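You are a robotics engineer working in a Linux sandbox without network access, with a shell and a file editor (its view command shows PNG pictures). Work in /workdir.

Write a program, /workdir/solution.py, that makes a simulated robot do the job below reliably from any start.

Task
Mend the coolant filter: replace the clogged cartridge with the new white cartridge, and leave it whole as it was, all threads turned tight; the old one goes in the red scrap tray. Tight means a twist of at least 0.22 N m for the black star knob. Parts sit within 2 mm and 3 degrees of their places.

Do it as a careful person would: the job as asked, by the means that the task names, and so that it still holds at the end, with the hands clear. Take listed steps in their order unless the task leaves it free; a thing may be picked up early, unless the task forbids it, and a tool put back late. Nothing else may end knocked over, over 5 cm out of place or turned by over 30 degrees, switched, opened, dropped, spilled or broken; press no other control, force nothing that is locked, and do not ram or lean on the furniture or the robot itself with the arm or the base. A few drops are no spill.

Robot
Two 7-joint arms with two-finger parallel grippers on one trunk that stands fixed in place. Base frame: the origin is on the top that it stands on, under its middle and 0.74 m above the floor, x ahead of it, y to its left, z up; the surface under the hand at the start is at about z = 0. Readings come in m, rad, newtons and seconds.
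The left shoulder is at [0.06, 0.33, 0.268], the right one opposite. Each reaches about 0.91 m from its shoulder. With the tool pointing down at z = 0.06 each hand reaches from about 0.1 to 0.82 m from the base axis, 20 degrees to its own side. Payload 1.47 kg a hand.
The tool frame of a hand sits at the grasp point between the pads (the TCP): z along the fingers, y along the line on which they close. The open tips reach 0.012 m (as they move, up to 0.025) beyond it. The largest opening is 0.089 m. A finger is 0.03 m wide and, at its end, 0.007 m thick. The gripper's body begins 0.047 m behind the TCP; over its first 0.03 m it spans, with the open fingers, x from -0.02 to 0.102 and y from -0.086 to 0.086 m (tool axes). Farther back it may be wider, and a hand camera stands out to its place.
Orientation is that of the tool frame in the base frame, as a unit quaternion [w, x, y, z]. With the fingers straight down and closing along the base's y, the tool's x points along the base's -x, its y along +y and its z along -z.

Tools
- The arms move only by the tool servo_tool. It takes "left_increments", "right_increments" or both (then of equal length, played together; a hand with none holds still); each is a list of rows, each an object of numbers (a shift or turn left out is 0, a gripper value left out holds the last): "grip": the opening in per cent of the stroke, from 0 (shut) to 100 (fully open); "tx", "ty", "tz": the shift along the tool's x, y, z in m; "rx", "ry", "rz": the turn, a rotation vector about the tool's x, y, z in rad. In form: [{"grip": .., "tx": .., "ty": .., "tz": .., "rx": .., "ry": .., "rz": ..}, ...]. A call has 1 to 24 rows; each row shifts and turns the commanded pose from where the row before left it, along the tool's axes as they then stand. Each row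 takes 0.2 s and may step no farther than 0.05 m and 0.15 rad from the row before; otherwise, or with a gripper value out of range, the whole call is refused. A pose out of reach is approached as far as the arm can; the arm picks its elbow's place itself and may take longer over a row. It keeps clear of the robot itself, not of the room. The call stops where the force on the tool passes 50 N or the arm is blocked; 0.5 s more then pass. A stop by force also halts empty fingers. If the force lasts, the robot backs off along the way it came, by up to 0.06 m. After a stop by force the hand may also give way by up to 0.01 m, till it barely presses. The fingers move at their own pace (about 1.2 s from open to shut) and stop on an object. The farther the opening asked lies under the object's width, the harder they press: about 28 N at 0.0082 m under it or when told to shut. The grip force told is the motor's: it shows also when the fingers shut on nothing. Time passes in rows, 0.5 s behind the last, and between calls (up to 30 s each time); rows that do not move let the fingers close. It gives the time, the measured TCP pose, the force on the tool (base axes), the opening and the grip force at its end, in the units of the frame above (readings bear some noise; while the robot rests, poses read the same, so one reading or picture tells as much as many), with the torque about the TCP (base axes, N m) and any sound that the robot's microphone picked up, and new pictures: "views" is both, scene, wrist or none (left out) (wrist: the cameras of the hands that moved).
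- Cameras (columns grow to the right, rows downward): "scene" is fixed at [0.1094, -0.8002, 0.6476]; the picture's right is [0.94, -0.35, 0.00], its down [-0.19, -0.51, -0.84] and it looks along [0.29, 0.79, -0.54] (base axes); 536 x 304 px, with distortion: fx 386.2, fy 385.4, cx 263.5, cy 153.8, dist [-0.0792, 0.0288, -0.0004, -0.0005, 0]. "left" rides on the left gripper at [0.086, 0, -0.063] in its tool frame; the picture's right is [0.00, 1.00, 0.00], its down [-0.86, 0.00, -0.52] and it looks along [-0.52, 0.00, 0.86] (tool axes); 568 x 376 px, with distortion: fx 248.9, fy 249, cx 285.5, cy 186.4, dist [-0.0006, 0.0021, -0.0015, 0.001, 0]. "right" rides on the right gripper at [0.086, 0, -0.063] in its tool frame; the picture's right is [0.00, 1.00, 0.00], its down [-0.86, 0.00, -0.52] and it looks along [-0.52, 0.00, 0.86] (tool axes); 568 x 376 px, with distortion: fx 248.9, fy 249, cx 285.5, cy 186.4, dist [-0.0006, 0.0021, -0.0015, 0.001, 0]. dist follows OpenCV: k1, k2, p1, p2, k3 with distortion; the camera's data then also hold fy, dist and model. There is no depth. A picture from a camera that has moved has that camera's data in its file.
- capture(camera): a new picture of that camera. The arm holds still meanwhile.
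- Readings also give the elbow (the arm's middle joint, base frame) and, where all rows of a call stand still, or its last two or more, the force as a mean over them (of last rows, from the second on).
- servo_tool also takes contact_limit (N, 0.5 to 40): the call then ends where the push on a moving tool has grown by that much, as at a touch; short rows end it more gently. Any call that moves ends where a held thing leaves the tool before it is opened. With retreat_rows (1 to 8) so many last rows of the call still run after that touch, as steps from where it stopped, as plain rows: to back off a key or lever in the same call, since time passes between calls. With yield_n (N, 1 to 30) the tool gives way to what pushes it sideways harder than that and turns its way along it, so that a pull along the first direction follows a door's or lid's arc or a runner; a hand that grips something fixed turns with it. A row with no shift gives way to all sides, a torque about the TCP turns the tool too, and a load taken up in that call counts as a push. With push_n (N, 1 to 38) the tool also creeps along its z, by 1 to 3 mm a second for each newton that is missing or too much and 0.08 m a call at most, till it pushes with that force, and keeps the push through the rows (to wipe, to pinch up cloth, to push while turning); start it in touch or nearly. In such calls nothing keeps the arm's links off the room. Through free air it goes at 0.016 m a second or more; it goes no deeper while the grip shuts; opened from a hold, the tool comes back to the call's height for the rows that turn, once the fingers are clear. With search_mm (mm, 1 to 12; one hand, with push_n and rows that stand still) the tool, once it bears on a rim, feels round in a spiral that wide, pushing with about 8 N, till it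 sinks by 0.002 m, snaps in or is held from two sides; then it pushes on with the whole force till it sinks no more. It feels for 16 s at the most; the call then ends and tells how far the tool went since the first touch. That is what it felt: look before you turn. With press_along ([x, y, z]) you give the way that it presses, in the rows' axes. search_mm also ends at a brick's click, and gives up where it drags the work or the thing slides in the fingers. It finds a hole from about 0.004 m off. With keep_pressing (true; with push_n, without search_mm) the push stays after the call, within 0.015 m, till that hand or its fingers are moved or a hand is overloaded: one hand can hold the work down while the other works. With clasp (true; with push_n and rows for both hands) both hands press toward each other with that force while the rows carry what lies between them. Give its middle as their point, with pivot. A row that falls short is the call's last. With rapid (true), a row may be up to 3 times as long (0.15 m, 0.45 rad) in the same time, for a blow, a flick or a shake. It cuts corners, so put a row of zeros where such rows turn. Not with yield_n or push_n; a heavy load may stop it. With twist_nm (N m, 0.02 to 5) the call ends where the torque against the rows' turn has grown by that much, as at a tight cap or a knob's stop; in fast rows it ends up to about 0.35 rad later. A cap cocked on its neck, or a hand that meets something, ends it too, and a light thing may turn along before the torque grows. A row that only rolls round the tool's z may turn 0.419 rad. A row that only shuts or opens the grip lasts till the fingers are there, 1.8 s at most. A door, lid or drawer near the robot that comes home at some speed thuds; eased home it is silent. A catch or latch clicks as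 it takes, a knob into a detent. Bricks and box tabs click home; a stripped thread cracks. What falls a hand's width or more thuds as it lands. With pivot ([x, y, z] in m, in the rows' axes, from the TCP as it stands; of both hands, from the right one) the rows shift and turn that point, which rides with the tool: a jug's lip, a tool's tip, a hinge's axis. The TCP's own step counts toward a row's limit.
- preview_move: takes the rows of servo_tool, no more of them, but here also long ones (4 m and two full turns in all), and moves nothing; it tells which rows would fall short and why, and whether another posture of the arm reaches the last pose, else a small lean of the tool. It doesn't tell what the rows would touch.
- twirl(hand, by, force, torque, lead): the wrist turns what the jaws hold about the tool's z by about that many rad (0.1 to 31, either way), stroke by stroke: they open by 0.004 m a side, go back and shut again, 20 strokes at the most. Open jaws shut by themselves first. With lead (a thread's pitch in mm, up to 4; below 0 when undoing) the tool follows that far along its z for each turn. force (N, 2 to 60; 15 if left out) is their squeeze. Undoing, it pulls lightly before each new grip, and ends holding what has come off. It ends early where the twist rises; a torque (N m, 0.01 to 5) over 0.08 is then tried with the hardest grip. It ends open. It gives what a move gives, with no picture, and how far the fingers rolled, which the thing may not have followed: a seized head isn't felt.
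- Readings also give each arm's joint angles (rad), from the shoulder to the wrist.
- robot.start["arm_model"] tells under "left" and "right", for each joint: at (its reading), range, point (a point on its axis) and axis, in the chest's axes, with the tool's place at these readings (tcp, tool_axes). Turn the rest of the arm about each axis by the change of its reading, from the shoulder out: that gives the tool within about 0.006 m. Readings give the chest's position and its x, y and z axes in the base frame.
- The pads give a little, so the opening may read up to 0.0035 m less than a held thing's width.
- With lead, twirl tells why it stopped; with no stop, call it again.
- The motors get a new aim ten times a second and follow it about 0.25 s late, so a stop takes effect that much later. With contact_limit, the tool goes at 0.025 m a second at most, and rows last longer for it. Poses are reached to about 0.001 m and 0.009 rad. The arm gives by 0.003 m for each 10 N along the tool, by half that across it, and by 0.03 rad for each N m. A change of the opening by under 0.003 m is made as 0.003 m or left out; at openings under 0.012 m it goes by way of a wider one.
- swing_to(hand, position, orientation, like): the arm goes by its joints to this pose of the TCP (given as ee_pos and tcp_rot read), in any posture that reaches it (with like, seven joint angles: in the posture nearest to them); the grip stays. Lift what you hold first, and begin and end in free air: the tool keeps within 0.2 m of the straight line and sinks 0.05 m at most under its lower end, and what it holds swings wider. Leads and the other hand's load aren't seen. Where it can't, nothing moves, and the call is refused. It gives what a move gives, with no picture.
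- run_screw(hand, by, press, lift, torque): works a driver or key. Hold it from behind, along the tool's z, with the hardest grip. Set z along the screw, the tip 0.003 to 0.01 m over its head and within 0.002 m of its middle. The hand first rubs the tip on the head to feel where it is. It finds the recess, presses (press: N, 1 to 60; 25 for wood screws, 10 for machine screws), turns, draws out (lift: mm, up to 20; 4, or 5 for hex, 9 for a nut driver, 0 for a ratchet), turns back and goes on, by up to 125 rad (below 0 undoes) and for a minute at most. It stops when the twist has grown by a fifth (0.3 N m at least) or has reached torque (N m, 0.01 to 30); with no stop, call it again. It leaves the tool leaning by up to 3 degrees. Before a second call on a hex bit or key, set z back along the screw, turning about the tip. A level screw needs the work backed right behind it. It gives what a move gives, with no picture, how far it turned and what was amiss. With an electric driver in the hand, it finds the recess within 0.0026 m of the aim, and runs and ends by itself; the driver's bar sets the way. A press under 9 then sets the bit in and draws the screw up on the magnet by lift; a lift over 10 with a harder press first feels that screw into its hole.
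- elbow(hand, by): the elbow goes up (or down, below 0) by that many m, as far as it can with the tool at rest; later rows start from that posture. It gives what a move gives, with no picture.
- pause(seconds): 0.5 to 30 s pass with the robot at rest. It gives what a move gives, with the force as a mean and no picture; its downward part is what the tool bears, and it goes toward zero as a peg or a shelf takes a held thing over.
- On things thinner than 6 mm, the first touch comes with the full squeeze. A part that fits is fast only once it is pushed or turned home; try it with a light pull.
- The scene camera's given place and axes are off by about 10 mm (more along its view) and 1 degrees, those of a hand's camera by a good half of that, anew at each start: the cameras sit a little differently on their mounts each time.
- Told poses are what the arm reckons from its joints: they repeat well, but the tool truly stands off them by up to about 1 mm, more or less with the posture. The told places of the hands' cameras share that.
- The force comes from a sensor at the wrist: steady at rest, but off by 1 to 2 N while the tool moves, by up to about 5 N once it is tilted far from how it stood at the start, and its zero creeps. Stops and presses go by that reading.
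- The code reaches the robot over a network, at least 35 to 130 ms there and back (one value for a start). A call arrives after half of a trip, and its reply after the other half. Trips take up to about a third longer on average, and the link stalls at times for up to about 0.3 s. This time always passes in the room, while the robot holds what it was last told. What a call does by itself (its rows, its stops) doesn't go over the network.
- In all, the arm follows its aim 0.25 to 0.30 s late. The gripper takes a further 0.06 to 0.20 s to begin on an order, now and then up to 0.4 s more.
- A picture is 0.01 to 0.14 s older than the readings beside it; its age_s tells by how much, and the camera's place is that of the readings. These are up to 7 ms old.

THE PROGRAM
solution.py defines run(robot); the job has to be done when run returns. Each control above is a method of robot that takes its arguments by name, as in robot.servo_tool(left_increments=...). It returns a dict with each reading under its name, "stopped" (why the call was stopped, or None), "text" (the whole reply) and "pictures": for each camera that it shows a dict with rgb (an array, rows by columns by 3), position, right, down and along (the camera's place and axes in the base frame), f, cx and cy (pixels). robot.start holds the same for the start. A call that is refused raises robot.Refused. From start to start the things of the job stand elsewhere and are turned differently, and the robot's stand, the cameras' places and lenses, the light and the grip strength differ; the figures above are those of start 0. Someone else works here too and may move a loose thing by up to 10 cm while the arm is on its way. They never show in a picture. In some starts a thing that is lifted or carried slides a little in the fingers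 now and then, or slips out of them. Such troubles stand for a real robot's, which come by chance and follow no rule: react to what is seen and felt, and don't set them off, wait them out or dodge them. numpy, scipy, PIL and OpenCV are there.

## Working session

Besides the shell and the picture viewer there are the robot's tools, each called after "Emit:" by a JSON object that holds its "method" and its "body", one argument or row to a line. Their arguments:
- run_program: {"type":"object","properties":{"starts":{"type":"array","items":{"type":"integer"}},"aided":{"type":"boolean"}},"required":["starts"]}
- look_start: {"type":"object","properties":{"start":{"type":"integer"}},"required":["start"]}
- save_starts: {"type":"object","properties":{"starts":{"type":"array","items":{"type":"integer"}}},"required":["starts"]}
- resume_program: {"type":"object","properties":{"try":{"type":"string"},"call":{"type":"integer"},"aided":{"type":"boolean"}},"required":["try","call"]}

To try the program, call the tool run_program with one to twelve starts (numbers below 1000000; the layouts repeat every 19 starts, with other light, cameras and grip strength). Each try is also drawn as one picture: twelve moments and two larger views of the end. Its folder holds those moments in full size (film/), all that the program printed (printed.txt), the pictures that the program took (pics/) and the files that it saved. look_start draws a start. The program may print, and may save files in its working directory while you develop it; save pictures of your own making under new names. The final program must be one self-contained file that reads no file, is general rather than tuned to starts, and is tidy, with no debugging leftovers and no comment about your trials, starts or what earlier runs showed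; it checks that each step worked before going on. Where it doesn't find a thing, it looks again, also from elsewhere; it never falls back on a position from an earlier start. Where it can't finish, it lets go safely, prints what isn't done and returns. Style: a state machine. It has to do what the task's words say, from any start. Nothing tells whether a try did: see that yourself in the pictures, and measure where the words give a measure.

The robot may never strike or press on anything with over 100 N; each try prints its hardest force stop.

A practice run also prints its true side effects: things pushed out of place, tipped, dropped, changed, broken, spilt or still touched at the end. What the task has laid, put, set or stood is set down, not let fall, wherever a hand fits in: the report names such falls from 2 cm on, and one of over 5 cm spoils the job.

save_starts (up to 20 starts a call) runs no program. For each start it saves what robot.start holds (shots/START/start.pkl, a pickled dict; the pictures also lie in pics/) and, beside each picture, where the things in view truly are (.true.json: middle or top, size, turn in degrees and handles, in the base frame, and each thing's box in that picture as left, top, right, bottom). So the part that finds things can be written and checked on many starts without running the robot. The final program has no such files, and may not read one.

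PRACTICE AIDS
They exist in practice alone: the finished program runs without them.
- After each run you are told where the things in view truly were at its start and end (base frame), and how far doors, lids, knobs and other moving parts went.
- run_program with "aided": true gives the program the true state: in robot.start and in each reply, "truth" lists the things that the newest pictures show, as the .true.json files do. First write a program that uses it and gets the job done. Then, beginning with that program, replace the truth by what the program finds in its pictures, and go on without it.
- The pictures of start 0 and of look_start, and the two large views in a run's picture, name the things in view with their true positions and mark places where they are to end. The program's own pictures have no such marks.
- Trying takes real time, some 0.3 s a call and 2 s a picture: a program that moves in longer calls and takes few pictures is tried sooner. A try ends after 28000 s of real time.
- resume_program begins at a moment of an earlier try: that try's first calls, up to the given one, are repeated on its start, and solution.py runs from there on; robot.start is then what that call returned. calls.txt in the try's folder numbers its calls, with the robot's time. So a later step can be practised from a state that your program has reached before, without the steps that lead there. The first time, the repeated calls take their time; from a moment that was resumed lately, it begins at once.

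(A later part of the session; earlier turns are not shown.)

View /tmp/a.png

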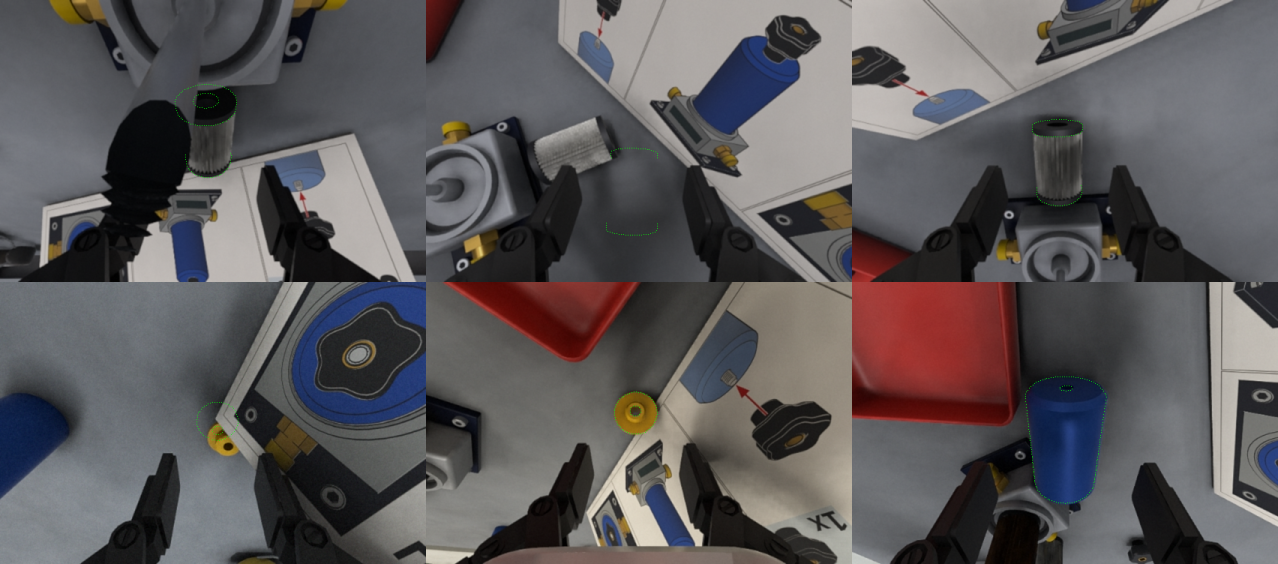

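```bash
cd /workdir; ls; wc -l src/*.py; cat src/build.sh; cat src/p1_vision.py
```

```text
dev
pics
runs
shots
solution.py
src
start0
   89 src/dbg.py
  548 src/p1_vision.py
  302 src/p2_motion.py
  595 src/p3_job.py
   25 src/x_drop.py
   15 src/x_torque.py
 1574 total
#!/bin/sh
cd /workdir/src
cat p1_vision.py p2_motion.py p3_job.py > ../dev/main.py
cat ../dev/main.py "$@" > ../solution.py
cd ..; python -c "import ast;ast.parse(open('solution.py').read())"; wc -l solution.py
"""Replaces the cartridge of the coolant filter, using the right arm and its hand camera.

The filter is a stack on a threaded rod: cartridge, retainer, housing and star knob. The state
machine in Job takes it apart, puts the clogged cartridge in the tray and builds it up again.
"""
import math
from dataclasses import dataclass, field, replace
from functools import cached_property

import cv2
import numpy as np
from scipy.optimize import least_squares
from scipy.spatial.transform import Rotation

UP = np.array([0.0, 0.0, 1.0])


class Setback(Exception):
    """A step did not work out."""


class OutOfReach(Setback):
    """The arm can't get there from its present posture."""


# ---------------------------------------------------------------------------- geometry

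def turn(rotvec):
    return Rotation.from_rotvec(rotvec).as_matrix()


def wrap(angle):
    return (angle + math.pi) % (2 * math.pi) - math.pi


def toward(angle):
    return np.array([math.cos(angle), math.sin(angle), 0.0])


def apart(a, b):
    """The distance between two places, seen from above."""
    return math.hypot(a[0] - b[0], a[1] - b[1])


def level_grid(low, high, cell, z=0.0):
    x, y = np.meshgrid(np.arange(low[0], high[0], cell), np.arange(low[1], high[1], cell), indexing='ij')
    return np.dstack([x, y, np.full_like(x, z)])


class Pose:
    """A frame: its origin p and its axes, the columns of R."""

    def __init__(self, p, R=None):
        self.p = np.array(p, float)
        self.R = np.eye(3) if R is None else R

    def __matmul__(self, other):
        return Pose(self.outer(other.p), self.R @ other.R)

    @property
    def axis(self):
        return self.R[:, 2]

    @property
    def tilt(self):
        return math.acos(np.clip(self.R[2, 2], -1, 1))

    def inverse(self):
        return Pose(-self.R.T @ self.p, self.R.T)

    def outer(self, points):
        return points @ self.R.T + self.p

    def inner(self, points):
        return (points - self.p) @ self.R

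    def nudged(self, twist):
        return Pose(self.p + twist[:3], turn(twist[3:]) @ self.R)

    def twist_to(self, other):
        return np.r_[other.p - self.p, Rotation.from_matrix(other.R @ self.R.T).as_rotvec()]


# ---------------------------------------------------------------------------- the parts

ANGLES = np.linspace(0, 2 * math.pi, 60, endpoint=False)
CIRCLE = np.stack([np.cos(ANGLES), np.sin(ANGLES), 0 * ANGLES], 1)
LOBE = 2 * math.pi / 5


def rims(*circles, notch=0.0):
    """Points on circles (radius, height in mm) round the z axis, notched five times for a star."""
    dip = notch * (1 - np.cos(5 * ANGLES))[:, None] / 2
    return np.concatenate([CIRCLE * (r - dip) + UP * z for r, z in circles]) / 1000


@dataclass
class Hold:
    """A way to pinch a part: how far up its axis, how wide it is there, and what ledge the fingers stay above."""
    height: float
    width: float
    ledge: float = 0.0


@dataclass
class Shape:
    """A part's looks: convex pieces (tone, points) and round marks (tone, radius, height, side) on its ends."""
    tone: str
    pieces: list
    marks: list
    rests: tuple
    standing: Hold
    lying: Hold
    inverted: Hold
    star: bool = False

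    @cached_property
    def points(self):
        return np.concatenate([points for _, points in self.pieces])

    @property
    def height(self):
        return self.points[:, 2].max()

    @property
    def radius(self):
        return self.points[:, 0].max()

    def middle(self, pose):
        return pose.outer(UP * self.height / 2)

    def hold(self, pose):
        return self.standing if pose.tilt < 0.2 else self.inverted if pose.tilt > 2.9 else self.lying

    def resting(self, xy, floor, tilt=0.0, heading=0.0):
        """The pose with the part's middle over xy and its top tilted toward the heading."""
        R = turn(UP * heading) @ turn([0, tilt, 0])
        return Pose([*(xy[:2] - R[:2, 2] * self.height / 2), floor - (self.points @ R[2]).min()], R)


KNOB = Shape(
    'dark',
    [('dark', rims((9.1, 0), (9.1, 12))), ('dark', rims((16.5, 11.2), (18.3, 13), (18.3, 21.1), (16.5, 22.9), notch=4))],
    [('yellow', 5.8, 23, 1)],
    (0, 51, 90, 180), Hold(0.0166, 0.034), Hold(0.017, 0.034), Hold(0.003, 0.018, 0.011), star=True)
HOUSING = Shape(
    'blue',
    [('blue', rims((27.8, 0), (27.8, 84.4), (24.1, 88.4)))],
    [('dark', 4.4, 88.5, 1), ('dark', 25, 0, -1)],
    (0, 90, 180), Hold(0.0664, 0.056), Hold(0.05, 0.056), Hold(0.022, 0.056))
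RETAINER = Shape(
    'yellow',
    [('yellow', rims((8, 0), (8, 5.4))), ('yellow', rims((17.8, 5.4), (17.8, 9.3))),
     ('yellow', rims((10.6, 9.3), (10.6, 20.4), (9.6, 21.4)))],
    [('dark', 4.3, 21.2, 1), ('dark', 4.3, 0, -1)],
    (0, 121, 180), Hold(0.0215, 0.022, 0.009), Hold(0.0075, 0.036), Hold(0.0075, 0.036))
CARTRIDGE = Shape(
    'dark',
    [('dark', rims((20.9, 0), (20.9, 4.6))), (None, rims((20, 4.6), (20, 59.4))), ('dark', rims((20.9, 59.4), (20.9, 64)))],
    [('dark', 8.8, 64, 1), ('dark', 8.8, 0, -1)],
    (0, 90), Hold(0.052, 0.041), Hold(0.034, 0.041), Hold(0.012, 0.041))

BASE_TOP = 0.042
ROD_TIP = 0.143
KNOB_TOP = 0.154
PITCH_MM = 1.25
TIGHT = 0.4
PROOF = 0.3
TRAY_SIZE = np.array([0.17, 0.13])
TRAY_RIM = 0.035
TRAY_FLOOR = 0.004


@dataclass(eq=False)
class Part:
    """A loose part. Its place is 'rod', 'bench', 'tray', 'hand' or 'lost'; seat is its height on the rod."""
    name: str
    shape: Shape
    seat: float
    place: str = 'rod'
    pose: Pose = None
    yaw: float = None
    seat_yaw: float = None
    missed_at: list = field(default_factory=list)

    def miss(self):
        self.place = 'lost'
        self.missed_at.append(self.shape.middle(self.pose))

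    def misses(self, pose):
        """How often the part could not be taken at that place."""
        return sum(apart(place, self.shape.middle(pose)) < 0.02 for place in self.missed_at)


# ---------------------------------------------------------------------------- the hand's camera

SHARP = 0.04


def fingertip(opening):
    """How far the tips reach past the TCP: they swing back as the fingers open."""
    return np.interp(opening, [0.0, 0.02, 0.042, 0.056, 0.072, 0.089], [0.025, 0.025, 0.024, 0.0216, 0.018, 0.012])


def finger_boxes(opening):
    tip, inside = fingertip(opening), opening / 2
    boxes = []
    for half, near, far, back, front in ((0.016, -0.0005, 0.008, -0.06, 0.001), (0.016, 0.0, 0.014, -0.06, -0.018),
                                         (0.019, 0.004, 0.028, -0.09, -0.04), (0.019, 0.0, 0.055, -0.12, -0.06)):
        low, high = np.array([-half, inside + near, tip + back]), np.array([half, inside + far, tip + front])
        boxes += [(low, high), (low * [1, -1, 1], high * [1, -1, 1])]
    return boxes


def picture_pose(picture):
    axes = np.column_stack([picture['right'], picture['down'], picture['along']])
    return Pose(picture['position'], Rotation.from_matrix(axes).as_matrix())


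def sample(image, uv):
    flat = uv.reshape(-1, uv.shape[-2], 2).astype(np.float32)
    return cv2.remap(image, flat, None, cv2.INTER_LINEAR).reshape(uv.shape[:-1] + image.shape[2:])


class Camera:
    """Where the camera sits on the tool, as told and as measured, and how the bare bench looks to it."""

    def __init__(self, told):
        self.told = self.mount = told
        self.grey = None

    def balance(self, views):
        self.grey = np.median(np.concatenate([view.picture['rgb'][40:230, 150:420].reshape(-1, 3) for view in views]), 0)

    def calibrate(self, sightings, point):
        """Fits the mount and the place of one point to its pixels in several views. Gives the point, or None if too few agree."""
        def misses(x):
            self.mount = self.told.nudged(x[:6])
            return np.array([view.project(point + [*x[6:], 0]) - uv for view, uv in sightings])

        while len(sightings) >= 7:
            best = least_squares(lambda x: np.r_[misses(x).ravel() / 0.3, x[:6] / 0.01], np.zeros(8), x_scale=0.001, loss='soft_l1').x
            sizes = np.linalg.norm(misses(best), axis=1)
            if sizes.max() < 2.0:
                return point + [*best[6:], 0]
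            sightings = [sighting for sighting, size in zip(sightings, sizes) if size < sizes.max()]
        self.mount = self.told
        return None


class View:
    """A picture, with the tool's pose and opening when it was taken."""

    def __init__(self, camera, picture, tool, opening):
        self.camera, self.picture, self.tool, self.opening = camera, picture, tool, opening
        self.slopes = {}

    @property
    def eye(self):
        return self.tool @ self.camera.mount

    @cached_property
    def rgb(self):
        return (self.picture['rgb'] / self.camera.grey).astype(np.float32)

    @cached_property
    def light(self):
        return cv2.GaussianBlur(self.rgb.max(2), (0, 0), 3) + 0.15

    @cached_property
    def bare(self):
        """1 where the picture shows the bare bench: wide, smooth and grey."""
        rgb = cv2.GaussianBlur(self.rgb, (0, 0), 1.2)
        level = rgb.mean(2)
        grey = (np.ptp(rgb, axis=2) < 0.1 * level + 0.02) & (level > 0.5) & (level < 1.45)
        smooth = np.hypot(*np.gradient(level)) < 0.035 * level
        mask = cv2.morphologyEx((grey & smooth).astype(np.uint8), cv2.MORPH_OPEN, np.ones((5, 5)))
        count, labels, stats, _ = cv2.connectedComponentsWithStats(mask, connectivity=4)
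        return ((stats[:, cv2.CC_STAT_AREA] > 2500) & (np.arange(count) > 0))[labels].astype(np.float32)

    def project(self, points):
        local = self.eye.inner(points)
        x, y = np.moveaxis(local[..., :2] / np.maximum(local[..., 2:], 0.01), -1, 0)
        lens = self.picture
        k1, k2, p1, p2, _ = lens['dist']
        rr = np.minimum(x * x + y * y, 3.0)
        radial = 1 + k1 * rr + k2 * rr * rr
        u = x * radial + 2 * p1 * x * y + p2 * (rr + 2 * x * x)
        v = y * radial + 2 * p2 * x * y + p1 * (rr + 2 * y * y)
        return np.stack([u * lens['f'] + lens['cx'], v * lens['fy'] + lens['cy']], -1)

    def shows(self, points):
        """Tells for each point whether it lies in the picture and clear of the fingers."""
        uv = self.project(points)
        shown = np.all((uv > 3) & (uv < np.array(self.picture['rgb'].shape[1::-1]) - 4), -1)
        eye = self.camera.mount.p
        rays = self.tool.inner(points) - eye
        rays[np.abs(rays) < 1e-9] = 1e-9
        for low, high in finger_boxes(self.opening):
            a, b = (low - eye) / rays, (high - eye) / rays
            enter, leave = np.minimum(a, b).max(-1), np.maximum(a, b).min(-1)
            shown &= ~((enter < leave) & (enter < 1) & (leave > 0))
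        return shown

    def shows_bare(self, points):
        return self.shows(points) & (sample(self.bare, self.project(points)) > 0.5)

    def tone(self, name):
        red, green, blue = np.moveaxis(self.rgb, -1, 0)
        return {'dark': -self.rgb.max(2), 'blue': blue - red, 'yellow': green - blue}[name]

    def contrast(self, name, uv, normals, blur=0.7):
        """How steeply a tone falls off along the normals."""
        if (name, blur) not in self.slopes:
            image = cv2.GaussianBlur(self.tone(name), (0, 0), blur)
            self.slopes[name, blur] = np.dstack(np.gradient(image)[::-1]) * max(1.0, blur)
        return -(sample(self.slopes[name, blur], uv) * normals).sum(-1)

    def brightness(self, uv):
        return np.maximum(sample(self.light, uv), 0.15)


# ---------------------------------------------------------------------------- finding things in pictures

def outline(shape, pose, view, spacing=3.0):
    """The edges that a part should show: a list of (tone, points, outward normals in the picture)."""
    eye = view.eye.p
    bodies = [(tone, pose.outer(points)) for tone, points in shape.pieces]
    for tone, radius, height, side in shape.marks:
        points = pose.outer(rims((radius, height)))
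        sight = eye - points[0]
        if side * (sight @ pose.axis) > 0.25 * np.linalg.norm(sight):
            bodies.append((tone, points))
    hulls = []
    for tone, points in bodies:
        uv = view.project(points)
        order = cv2.convexHull(uv.astype(np.float32), returnPoints=False)[:, 0]
        sides = np.roll(uv[order], -1, 0) - uv[order]
        lengths = np.linalg.norm(sides, axis=1) + 1e-9
        hulls.append((tone, points[order], uv[order], lengths, sides[:, ::-1] * [1, -1] / lengths[:, None]))
    edges = []
    for i, (tone, corners, _, lengths, normals) in enumerate(hulls):
        if tone is None:
            continue
        ends = np.cumsum(lengths)
        along = np.linspace(0, ends[-1], int(np.clip(ends[-1] / spacing, 12, 400)), endpoint=False)
        k = np.searchsorted(ends, along)
        rest = ((ends[k] - along) / lengths[k])[:, None]
        points = corners[k] * rest + np.roll(corners, -1, 0)[k] * (1 - rest)
        keep = np.ones(len(points), bool)
        for j in (i - 1, i + 1):
            if 0 <= j and max(i, j) < len(shape.pieces):
                other, _, other_uv, _, other_normals = hulls[j]
                free = ((view.project(points)[:, None] - other_uv) * other_normals).sum(2).max(1) > 0.3
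                if other != tone:
                    free |= (pose.inner(points)[:, :2] * ((eye - points) @ pose.R)[:, :2]).sum(1) > 0
                keep &= free
        if keep.any():
            edges.append((tone, points[keep], normals[k][keep]))
    return edges


def edge_offsets(view, tone, uv, normals, reach):
    """For each point the offset (px) and the contrast of the best edge along its normal."""
    steps = np.arange(-reach - 0.5, reach + 0.6, 0.5)
    contrast = view.contrast(tone, uv[:, None] + steps[:, None] * normals[:, None], normals[:, None])
    contrast /= view.brightness(uv)[:, None]
    middle = contrast[:, 1:-1]
    peaks = np.where((middle >= contrast[:, :-2]) & (middle > contrast[:, 2:]), middle, 0)
    k = (peaks * np.exp(-0.5 * (steps[1:-1] / reach) ** 2)).argmax(1)
    row = np.arange(len(uv))
    before, at, after = contrast[row, k], contrast[row, k + 1], contrast[row, k + 2]
    shift = np.clip(0.5 * (after - before) / np.maximum(2 * at - before - after, 1e-6), -1, 1)
    return steps[k + 1] + 0.5 * shift, peaks[row, k]


def fit(shape, guess, views, freedom, reaches=(5, 4, 3, 2, 2), shown=0.6):
    """Moves a part's pose till its outline lies on the pictures' edges.

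    The rows of freedom are the twists that the pose may take, each as long as is to be expected.
    Gives the share of the outline that was found, of which at least `shown` counts, and the pose.
    """
    amounts, pose, share = np.zeros(len(freedom)), guess, 0.0
    for reach in reaches:
        slopes, offsets, contrasts, total = [], [], [], 0
        for view in views:
            for tone, points, normals in outline(shape, pose, view):
                total += len(points)
                keep = view.shows(points)
                if keep.any():
                    points, normals = points[keep], normals[keep]
                    uv = view.project(points)
                    moves = freedom[:, None, :3] + np.cross(freedom[:, None, 3:], points - pose.p)
                    slopes.append(((view.project(points + 0.01 * moves) - uv) * normals).sum(2).T / 0.01)
                    offset, contrast = edge_offsets(view, tone, uv, normals, reach)
                    offsets.append(offset)
                    contrasts.append(contrast)
        if not slopes:
            return 0.0, pose
        slopes, offsets = np.concatenate(slopes), np.concatenate(offsets)
        trust = np.clip(np.concatenate(contrasts) / SHARP, 0, 1)
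        step = np.zeros(len(freedom))
        for _ in range(4):
            weighted = slopes.T * trust ** 2 / (1 + ((offsets - slopes @ step) / (0.35 * reach)) ** 2) ** 2
            step = np.linalg.solve(weighted @ slopes + np.eye(len(step)), weighted @ offsets - amounts)
        amounts += step
        pose = guess.nudged(amounts @ freedom)
        share = float(np.sum(trust * np.exp(-0.5 * (offsets - slopes @ step) ** 2)) / max(len(trust), shown * total))
    return share, pose


def about(point, pose, shifts, turns):
    """Twists for a pose: plain shifts, and turns round a point."""
    return np.array([np.r_[shift, 0, 0, 0] for shift in shifts] + [np.r_[np.cross(w, pose.p - point), w] for w in turns])


def sliding(shape, pose):
    """The freedom of a part that rests on a level surface."""
    shifts, turns = [[0.006, 0, 0], [0, 0.006, 0]], [0.3 * UP]
    if shape.hold(pose) is shape.lying:
        shifts.append(0.001 * UP)
        turns += [0.05 * np.cross(UP, pose.axis), 0.3 * pose.axis]
    return about(shape.middle(pose), pose, shifts, turns)


def blobs(view, shape, around, span, z):
    """The places on a level where the picture shows patches of a part's tone and size, the plainest first."""
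    cell = 0.004
    grid = level_grid(around[:2] - span, around[:2] + span, cell, z)
    seen = view.shows(grid).astype(np.float32)
    image = -np.log(view.rgb.max(2) + 0.1) if shape.tone == 'dark' else view.tone(shape.tone) / view.light
    value = sample(image, view.project(grid))

    def mean(width):
        return cv2.GaussianBlur(value * seen, (0, 0), width / cell) / (cv2.GaussianBlur(seen, (0, 0), width / cell) + 1e-3)

    response = (mean(0.4 * shape.radius) - mean(1.5 * shape.radius)) * seen
    peaks = (response == cv2.dilate(response, np.ones((9, 9)))) & (response > 0.05)
    return grid[peaks][np.argsort(-response[peaks])]


def match(shape, view, place, floor, rests):
    """Tries the ways that a part can rest near a place, and gives the likeliest poses."""
    span = min(0.036, 0.6 * shape.height)
    shifts = level_grid([-span, -span], [span + 1e-6, span + 1e-6], 0.003).reshape(-1, 1, 3)
    scale = view.picture['f'] / np.linalg.norm(place - view.eye.p)
    found = []
    for tilt in rests:
        headings = range(0, 360, 15) if tilt % 180 else range(0, 72, 18) if shape.star else [0]
        scored = []
        for heading in headings:
            pose = shape.resting(place, floor, math.radians(tilt), math.radians(heading))
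            hits = []
            for tone, points, normals in outline(shape, pose, view, 0.004 * scale):
                uv = view.project(points + shifts)
                contrast = view.contrast(tone, uv, normals, max(1, round(0.0015 * scale))) / view.brightness(uv)
                hits.append(np.clip(contrast / (1.5 * SHARP), -0.5, 1))
            score = np.concatenate(hits, 1).mean(1)
            scored.append((score.max(), Pose(pose.p + shifts[score.argmax(), 0], pose.R)))
        found += best_first(scored)[:4 if tilt % 180 else 1]
    poses = [pose for score, pose in found if score > 0.3]
    if shape.star:
        poses += [pose @ Pose([0, 0, 0], turn(UP * LOBE / 2)) for pose in poses if shape.hold(pose) is shape.lying]
    return poses


def best_first(scored):
    return sorted(scored, key=lambda entry: -entry[0])


def find(shape, view, around, span, floor_at, rests, count):
    """The likely poses of a part, as (share of its outline found, pose). floor_at gives None where it can't be."""
    places = blobs(view, shape, around, span, (floor_at(around) or 0.0) + 0.7 * shape.height)
    places = [place for place in places if floor_at(place) is not None][:count]
    guesses = [guess for place in places for guess in match(shape, view, place, floor_at(place), rests)]
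    found = [fit(shape, guess, [view], sliding(shape, guess)) for guess in guesses]
    return best_first((share, pose) for share, pose in found if floor_at(shape.middle(pose)) is not None)


def agreed(shape, finds, tolerance):
    """Ranks the finds of several views by the shares of the two views that show them best."""
    def alike(a, b):
        return apart(shape.middle(a), shape.middle(b)) < tolerance and abs(a.tilt - b.tilt) < 0.3

    ranked = []
    for found in finds:
        for share, pose in found:
            others = [s for other in finds if other is not found for s, p in other if alike(pose, p)]
            ranked.append((share + min(share, max(others, default=0.0)), pose))
    return best_first(ranked)


def brass_ring(view, near):
    """The pixel at the middle of the brass insert in the knob on top of the housing, or None."""
    housings = find(replace(HOUSING, marks=[]), view, near, 0.08, lambda place: BASE_TOP, (0,), 3)
    if not housings:
        return None
    spokes, axis = CIRCLE[::2], housings[0][1].p[:2]
    places = level_grid(axis - 0.012, axis + 0.012, 0.0005, KNOB_TOP).reshape(-1, 1, 3)
    yellow = view.tone('yellow')
    inner, outer = (sample(yellow, view.project(places + radius * spokes)) for radius in (0.0048, 0.009))
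    score = np.minimum(inner, 0.5).mean(1) - np.abs(outer).mean(1)
    middle, radius = places[score.argmax(), 0].copy(), 0.0056
    steps = np.linspace(-0.002, 0.002, 41)
    for _ in range(4):
        uv = view.project(middle + spokes[:, None] * (radius + steps)[:, None])
        normals = uv[:, -1] - uv[:, 0]
        normals /= np.linalg.norm(normals, axis=1)[:, None]
        edges = steps[view.contrast('yellow', uv, normals[:, None]).argmax(1)]
        change = np.linalg.lstsq(np.c_[spokes[:, :2], np.ones(len(spokes))], edges, rcond=None)[0]
        middle[:2] += change[:2]
        radius += change[2]
    sound = score.max() > 0.05 and 0.0045 < radius < 0.0072 and view.shows(middle + 0.006 * spokes).all()
    return view.project(middle) if sound else None


def is_clogged(view, pose):
    """Tells whether a cartridge's pleats are brown; None if too little of them shows."""
    points = pose.outer(rims((20, 15), (20, 25), (20, 35), (20, 45)))
    sight = view.eye.p - points
    facing = (sight * ((pose.inner(points) * [1, 1, 0]) @ pose.R.T)).sum(1) > 0.003 * np.linalg.norm(sight, axis=1)
    points = points[facing & view.shows(points)]
    if len(points) < 10:
        return None
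    red, _, blue = np.median(sample(view.rgb, view.project(points)), 0)
    return bool(red - blue > 0.28 * (red + blue))


def find_tray(views, around, span):
    """The pose of the red tray, or None."""
    cell = 0.005
    grid = level_grid(around[:2] - span, around[:2] + span, cell, TRAY_RIM - 0.005)
    evidence = np.zeros(grid.shape[:2], np.float32)
    for view in views:
        red, green, blue = np.moveaxis(sample(view.rgb, view.project(grid)), -1, 0)
        evidence += view.shows(grid) & (red > 2 * np.maximum(green, blue)) & (red > 0.2)
        evidence -= 2 * view.shows_bare(grid)
    evidence = np.clip(evidence, -1, 1)
    offsets = level_grid([-0.11, -0.11], [0.111, 0.111], cell)
    pull = 0.02 * np.linalg.norm(grid[..., :2] - around[:2], axis=2) / span
    found = []
    for angle in np.radians(range(0, 180, 6)):
        R = turn(UP * angle)
        inside = np.all(np.abs(offsets @ R)[..., :2] < TRAY_SIZE / 2, -1).astype(np.float32)
        score = cv2.filter2D(evidence, -1, inside / inside.sum(), borderType=cv2.BORDER_CONSTANT) - pull
        found.append((score.max(), Pose(grid.reshape(-1, 3)[score.argmax()] * [1, 1, 0], R)))
    score, pose = best_first(found)[0]
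    return pose if score > 0.25 else None
```

```bash
cd /workdir; cat src/p2_motion.py
```

```text
# ---------------------------------------------------------------------------- stances and the arm
#
# A stance is an array (x, y, z, yaw, pitch) for the TCP. The fingers close along a level line; with
# pitch 0 they point down, and a pitch over 0 leans the wrist toward the yaw, with the camera on top.

SHOULDER = np.array([0.06, -0.33])
STROKE = 0.089
PITCH_RANGE = (-0.5, 1.13)
YAW, PITCH = 3, 4


def attitudes(stances):
    return Rotation.from_euler('ZY', stances[..., YAW:] + [0, math.pi]).as_matrix()


def pose_of(stance):
    return Pose(stance[:3], attitudes(stance))


def free_yaw(place):
    """The yaw at which the last joint stands in the middle of its range."""
    return math.atan2(place[1] - SHOULDER[1], place[0] - SHOULDER[0]) - math.pi


def stance_at(point, yaw, pitch=0.0):
    return np.array([*point, free_yaw(point) + wrap(yaw - free_yaw(point)), pitch])


def stance_with(point, local, yaw, pitch):
    """The stance that brings a point of the tool frame to a point of the base frame."""
    return stance_at(point - attitudes(np.array([0, 0, 0, yaw, pitch])) @ local, yaw, pitch)


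def raised(stance, by):
    return stance + [0, 0, by, 0, 0]


def at_height(stance, z):
    return raised(stance, z - stance[2])


def likes(stance, others):
    """How many of the other stances are much the same."""
    return sum(np.linalg.norm((stance - other) * [8, 8, 0, 1, 2]) < 0.45 for other in others)


def line(start, goal, step=0.03):
    change = goal - start
    count = math.ceil(max(np.linalg.norm(change[:3]) / step, np.linalg.norm(change[YAW:]) / 0.12, 1))
    return np.linspace(start, goal, count + 1)[1:]


def arc(start, goal, bow):
    """A path round the shoulder, bowed outward by that much half way."""
    ends = [np.array([apart(s, SHOULDER), free_yaw(s), *s[2:]]) for s in (start, goal)]
    change = ends[1] - ends[0]
    length = math.hypot(change[0], change[1] * max(ends[0][0], ends[1][0])) + math.pi * abs(bow)
    count = math.ceil(max(length / 0.025, np.linalg.norm(change[YAW:]) / 0.12, 1))
    path = np.linspace(*ends, count + 1)[1:]
    reach = path[:, 0] + bow * np.sin(np.linspace(0, math.pi, count + 1)[1:])
    path[:, :2] = SHOULDER - reach[:, None] * np.c_[np.cos(path[:, 1]), np.sin(path[:, 1])]
    return path


def strain(stance):
    """A cost that grows as the wrist nears the ends of its reach or of its last joint."""
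    reach = apart(pose_of(stance).outer(-0.27 * UP), SHOULDER)
    roll = free_yaw(stance) - stance[YAW]
    return 15 * max(0.18 - reach, reach - 0.6, 0) + 3 * max(abs(roll) - 2.5, 0) + 0.03 * abs(roll + 2.0)


def hand_spheres(opening):
    """The hand and the wrist as spheres (x, y, z, radius) in the tool frame."""
    tip, side = fingertip(opening), opening / 2
    finger = np.array([[-0.009, side + 0.003, tip - 0.006, 0.006], [0.009, side + 0.003, tip - 0.006, 0.006],
                       [-0.007, side + 0.005, tip - 0.022, 0.009], [0.007, side + 0.005, tip - 0.022, 0.009],
                       [0, side + 0.01, tip - 0.045, 0.017], [0, side + 0.019, tip - 0.075, 0.024]])
    body = [[0, 0, -0.092, 0.045], [0, 0, -0.14, 0.047], [0, 0, -0.19, 0.05], [0, 0, -0.24, 0.055], [0, 0, -0.3, 0.09],
            [0.05, 0, -0.095, 0.03], [0.08, 0, -0.07, 0.028]]
    return np.vstack([finger, finger * [1, -1, 1, 1], body])


class Arm:
    """One arm. It reckons the commanded pose from its own rows and keeps it near the measured one."""

    def __init__(self, robot, side):
        self.robot, self.side = robot, side
        self.load = None
        self.aim = Pose([0, 0, 0])
        self.note(robot.start, 1.0)

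    def note(self, reply, trust):
        self.reply = reply
        w, x, y, z = reply[f'{self.side}_tcp_rot']
        self.tool = Pose(reply[f'{self.side}_ee_pos'], Rotation.from_quat([x, y, z, w]).as_matrix())
        self.width = reply[f'{self.side}_width']
        self.joints = reply[f'{self.side}_joint angles']
        self.aim = self.aim.nudged(trust * self.aim.twist_to(self.tool))
        if self.load and (self.width < 0.5 * self.load or 'left the tool' in str(reply.get('stopped'))):
            self.load, self.aim = None, self.tool
            raise Setback('it slipped out of the fingers')
        return reply

    @property
    def stance(self):
        across = self.aim.R[:, 1]
        near = free_yaw(self.aim.p) - self.joints[6]
        yaw = near + wrap(math.atan2(-across[0], across[1]) - near)
        return np.array([*self.aim.p, yaw, math.atan2(-self.aim.axis @ toward(yaw), -self.aim.axis[2])])

    def rows(self, stances):
        poses = [self.aim] + [pose_of(stance) for stance in stances]
        steps = [Pose([0, 0, 0]).twist_to(a.inverse() @ b) for a, b in zip(poses, poses[1:])]
        return [dict(zip(('tx', 'ty', 'tz', 'rx', 'ry', 'rz'), map(float, step))) for step in steps]

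    def servo(self, rows, **options):
        return self.robot.servo_tool(**{f'{self.side}_increments': rows}, **options)

    def reaches(self, stances):
        picks = np.unique(np.linspace(0, len(stances) - 1, 24).round().astype(int))
        reply = self.robot.preview_move(**{f'{self.side}_increments': self.rows(stances[picks])})
        return 'every row is in reach' in reply['text']

    def follow(self, stances, **options):
        """Moves through the stances. Tells whether a touch ended the move."""
        for first in range(0, len(stances), 24):
            chunk = stances[first:first + 24]
            reply = self.servo(self.rows(chunk), **options)
            self.aim = pose_of(chunk[-1])
            short = np.linalg.norm(reply[f'{self.side}_ee_pos'] - self.aim.p) > 0.005
            self.note(reply, 1.0 if reply['stopped'] or short else 0.25)
            if reply['stopped'] and 'contact_limit' in options:
                return True
            if reply['stopped']:
                raise Setback(reply['stopped'])
            if short:
                raise OutOfReach('the arm fell short')
        return False

    def go(self, goal, step=0.03):
        self.follow(line(self.stance, goal, step))

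    def feel(self, goal, limit, step=0.004):
        return self.follow(line(self.stance, goal, step), contact_limit=limit)

    def rest(self, **options):
        return self.note(self.servo([{}], **options), 0.0)

    def open(self, opening=STROKE):
        self.load = None
        self.note(self.servo([{'grip': min(100.0, 100 * opening / STROKE)}]), 0.1)

    def shut(self):
        self.note(self.servo([{'grip': 0}]), 0.1)

    def twirl(self, **options):
        return self.note(self.robot.twirl(hand=self.side, **options), 1.0)['stopped']

    def feel_for_hole(self):
        self.note(self.servo([{}] * 3, push_n=6, search_mm=4), 1.0)

    def swing(self, stance, like):
        x, y, z, w = map(float, Rotation.from_matrix(attitudes(stance)).as_quat())
        self.note(self.robot.swing_to(hand=self.side, position=stance[:3].tolist(), orientation=[w, x, y, z], like=like), 1.0)

    def raise_elbow(self):
        if abs(self.joints[2]) > 0.45:
            self.note(self.robot.elbow(hand=self.side, by=0.3), 0.5)


# ---------------------------------------------------------------------------- the bench

CELL = 0.005
GRID = level_grid([-0.14, -0.8], [0.8, 0.5], CELL)
TALL, LOW = 0.28, 0.06
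MARGIN = 0.015

# The robot's own stand, as upright columns (x, y, radius, bottom, top): arm bases, camera post, its bracket and pole.
STAND = np.array(
    [[0.06, y, 0.07, 0.0, 0.32] for y in (-0.33, 0.33)] + [[0, 0, 0.05, 0.0, 0.045], [0, 0, 0.03, 0.0, 0.11]]
    + [[x, 0, 0.03, 0.075, 0.11] for x in (-0.08, -0.04, 0.02, 0.04)] + [[0.055, y, 0.015, 0.075, 0.11] for y in (-0.015, 0.015)]
    + [[-0.25 * (z - 0.08), 0, 0.03, z, z + 0.04] for z in np.arange(0.1, 0.7, 0.04)])


def disc(diameter):
    size = round(diameter / CELL) | 1
    return cv2.getStructuringElement(cv2.MORPH_ELLIPSE, (size, size))


def distance_to(mask):
    return cv2.distanceTransform((~mask).astype(np.uint8), cv2.DIST_L2, cv2.DIST_MASK_PRECISE) * CELL


def lookup(chart, points):
    index = np.clip(np.round((points[..., :2] - GRID[0, 0, :2]) / CELL).astype(int), 0, np.array(chart.shape) - 1)
    return chart[index[..., 0], index[..., 1]]


def gap(sideways, upward):
    """The signed distance to an upright body, from the distances to its side and to its top or bottom."""
    return np.hypot(np.maximum(sideways, 0), np.maximum(upward, 0)) + np.minimum(np.maximum(sideways, upward), 0)


class Bench:
    """What stands where: a chart of the bench from the survey, and the filter, the tray and the parts on it."""

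    def __init__(self, parts):
        self.parts = parts
        self.rod = self.tray = None
        self.blocked = []
        self.bare = np.zeros(GRID.shape[:2], bool)

    def chart(self, views):
        """Adds views to the chart. What none has shown as bare bench is in the way: wide things count as tall, others as low."""
        for view in views:
            self.bare |= view.shows_bare(GRID)
        for part in self.parts:
            if part.place == 'bench':
                self.bare |= np.linalg.norm((GRID - part.shape.middle(part.pose))[..., :2], axis=2) < part.shape.radius + 0.015
        _, labels, stats, _ = cv2.connectedComponentsWithStats(self.bare.astype(np.uint8), connectivity=4)
        covered = labels != 1 + stats[1:, cv2.CC_STAT_AREA].argmax()
        self.to_covered = distance_to(covered)
        covered &= (GRID[..., 0] > 0.12) & (self.to_known(GRID) > 0.025)
        wide = cv2.morphologyEx(covered.astype(np.uint8), cv2.MORPH_OPEN, disc(0.17))
        tall = covered & (cv2.dilate(wide, disc(0.09)) > 0)
        self.to_tall = distance_to(tall) - distance_to(~tall)
        self.to_low = distance_to(cv2.morphologyEx(covered.astype(np.uint8), cv2.MORPH_OPEN, disc(0.025)) > 0)

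    def in_tray(self, points, margin=0.0):
        return np.all(np.abs(self.tray.inner(points)[..., :2]) < TRAY_SIZE / 2 - margin, -1)

    def columns(self, skip=None):
        """All known things as columns, but for one part; to skip a part on the rod leaves out the whole stack."""
        columns = list(STAND) + [[*place[:2], 0.03, 0.0, LOW] for place in self.blocked]
        if self.rod is not None:
            columns += [[*self.rod[:2], 0.07, 0.0, 0.012], [*self.rod[:2], 0.055, 0.0, BASE_TOP + 0.003]]
            if skip is None or skip.place != 'rod':
                columns.append([*self.rod[:2], 0.005, 0.0, ROD_TIP])
                columns += [[*self.rod[:2], part.shape.radius, 0.0, part.seat + part.shape.height] for part in self.parts if part.place == 'rod']
        if self.tray is not None:
            rim = CIRCLE[:, :2] / np.abs(CIRCLE[:, :2]).max(1, keepdims=True) * TRAY_SIZE / 2
            columns += [[x, y, 0.006, 0.0, TRAY_RIM] for x, y, _ in self.tray.outer(np.c_[rim, np.zeros(len(rim))])]
        for part in self.parts:
            if part is not skip and part.place in ('bench', 'tray'):
                points, middle = part.pose.outer(part.shape.points), part.shape.middle(part.pose)
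                columns.append([*middle[:2], np.linalg.norm((points - middle)[:, :2], axis=1).max(), 0.0, points[:, 2].max()])
        return np.array(columns)

    def to_known(self, points):
        """The distance, seen from above, to the nearest known thing."""
        nearest = np.min([np.hypot(points[..., 0] - x, points[..., 1] - y) - r for x, y, r, _, _ in self.columns()], 0)
        return nearest if self.tray is None else np.where(self.in_tray(points), 0.0, nearest)

    def offsets(self, stances, spheres, columns):
        """For spheres that ride on the tool: how far the middle of each is beside, under and over each thing."""
        middles = stances[:, None, :3] + np.einsum('nij,kj->nki', attitudes(stances), spheres[:, :3])
        x, y, z = np.moveaxis(middles[..., None], -2, 0)
        beside = [np.hypot(x - columns[:, 0], y - columns[:, 1]) - columns[:, 2], lookup(self.to_tall, middles), lookup(self.to_low, middles)]
        return np.dstack(beside), np.r_[columns[:, 3], 0.0, 0.0] - z, z - np.r_[columns[:, 4], TALL, LOW]

    def clearance(self, stances, spheres, columns):
        """How near the spheres come to anything, over all the stances."""
        beside, under, over = self.offsets(stances, spheres, columns)
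        return (gap(beside, np.maximum(under, over)) - spheres[:, 3:]).min()

    def skyline(self, stances, spheres, floor):
        """For each stance, the least height at which the spheres pass over everything and over that floor."""
        beside, _, over = self.offsets(stances, spheres, np.vstack([self.columns(), [0.0, 0.0, 2.0, 0.0, floor]]))
        room = spheres[:, 3:] + MARGIN
        return stances[:, 2] + np.where(beside < room, room - over, -1.0).max((1, 2))

    def novelty(self, shape, pose):
        """A weight for a find: 1 on what is charted as free, down to a half where something has been all along."""
        points = pose.outer(shape.points)
        return 0.5 + 0.5 * np.mean((lookup(self.to_covered, points) > 0) | self.in_tray(points))

    def floor_for(self, part):
        """A function that gives the height on which the part would rest at a place, or None if it can't be there."""
        taken = [(column[:2], column[2]) for column in STAND if column[3] == 0] + [(self.rod, 0.04)]
        taken += [(other.shape.middle(other.pose), other.shape.radius + 0.005) for other in self.parts
                  if other is not part and other.place in ('bench', 'tray')]

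        def floor_at(place):
            if lookup(self.to_tall, place) < -0.02 or any(apart(place, middle) < radius for middle, radius in taken):
                return None
            return TRAY_FLOOR if self.tray is not None and self.in_tray(place) else 0.0
        return floor_at

    def free_spots(self, count):
        """Places to set a part down, as (cost, place): bare all round, in easy reach and near the filter."""
        places = GRID[::4, ::4].reshape(-1, 3)
        room = np.minimum(lookup(self.to_covered, places), self.to_known(places))
        reach = np.linalg.norm(places[:, :2] - SHOULDER, axis=1)
        cost = 12 * np.maximum(0.11 - room, 0) + 8 * np.maximum(np.abs(reach - 0.41) - 0.14, 0)
        cost += 0.5 * np.linalg.norm((places - self.rod)[:, :2], axis=1) + 100 * ((room < 0.05) | (places[:, 0] < 0.18))
        spots = []
        for _ in range(count):
            spots.append((cost.min(), places[cost.argmin()]))
            cost[np.linalg.norm(places - spots[-1][1], axis=1) < 0.07] = np.inf
        return spots
```

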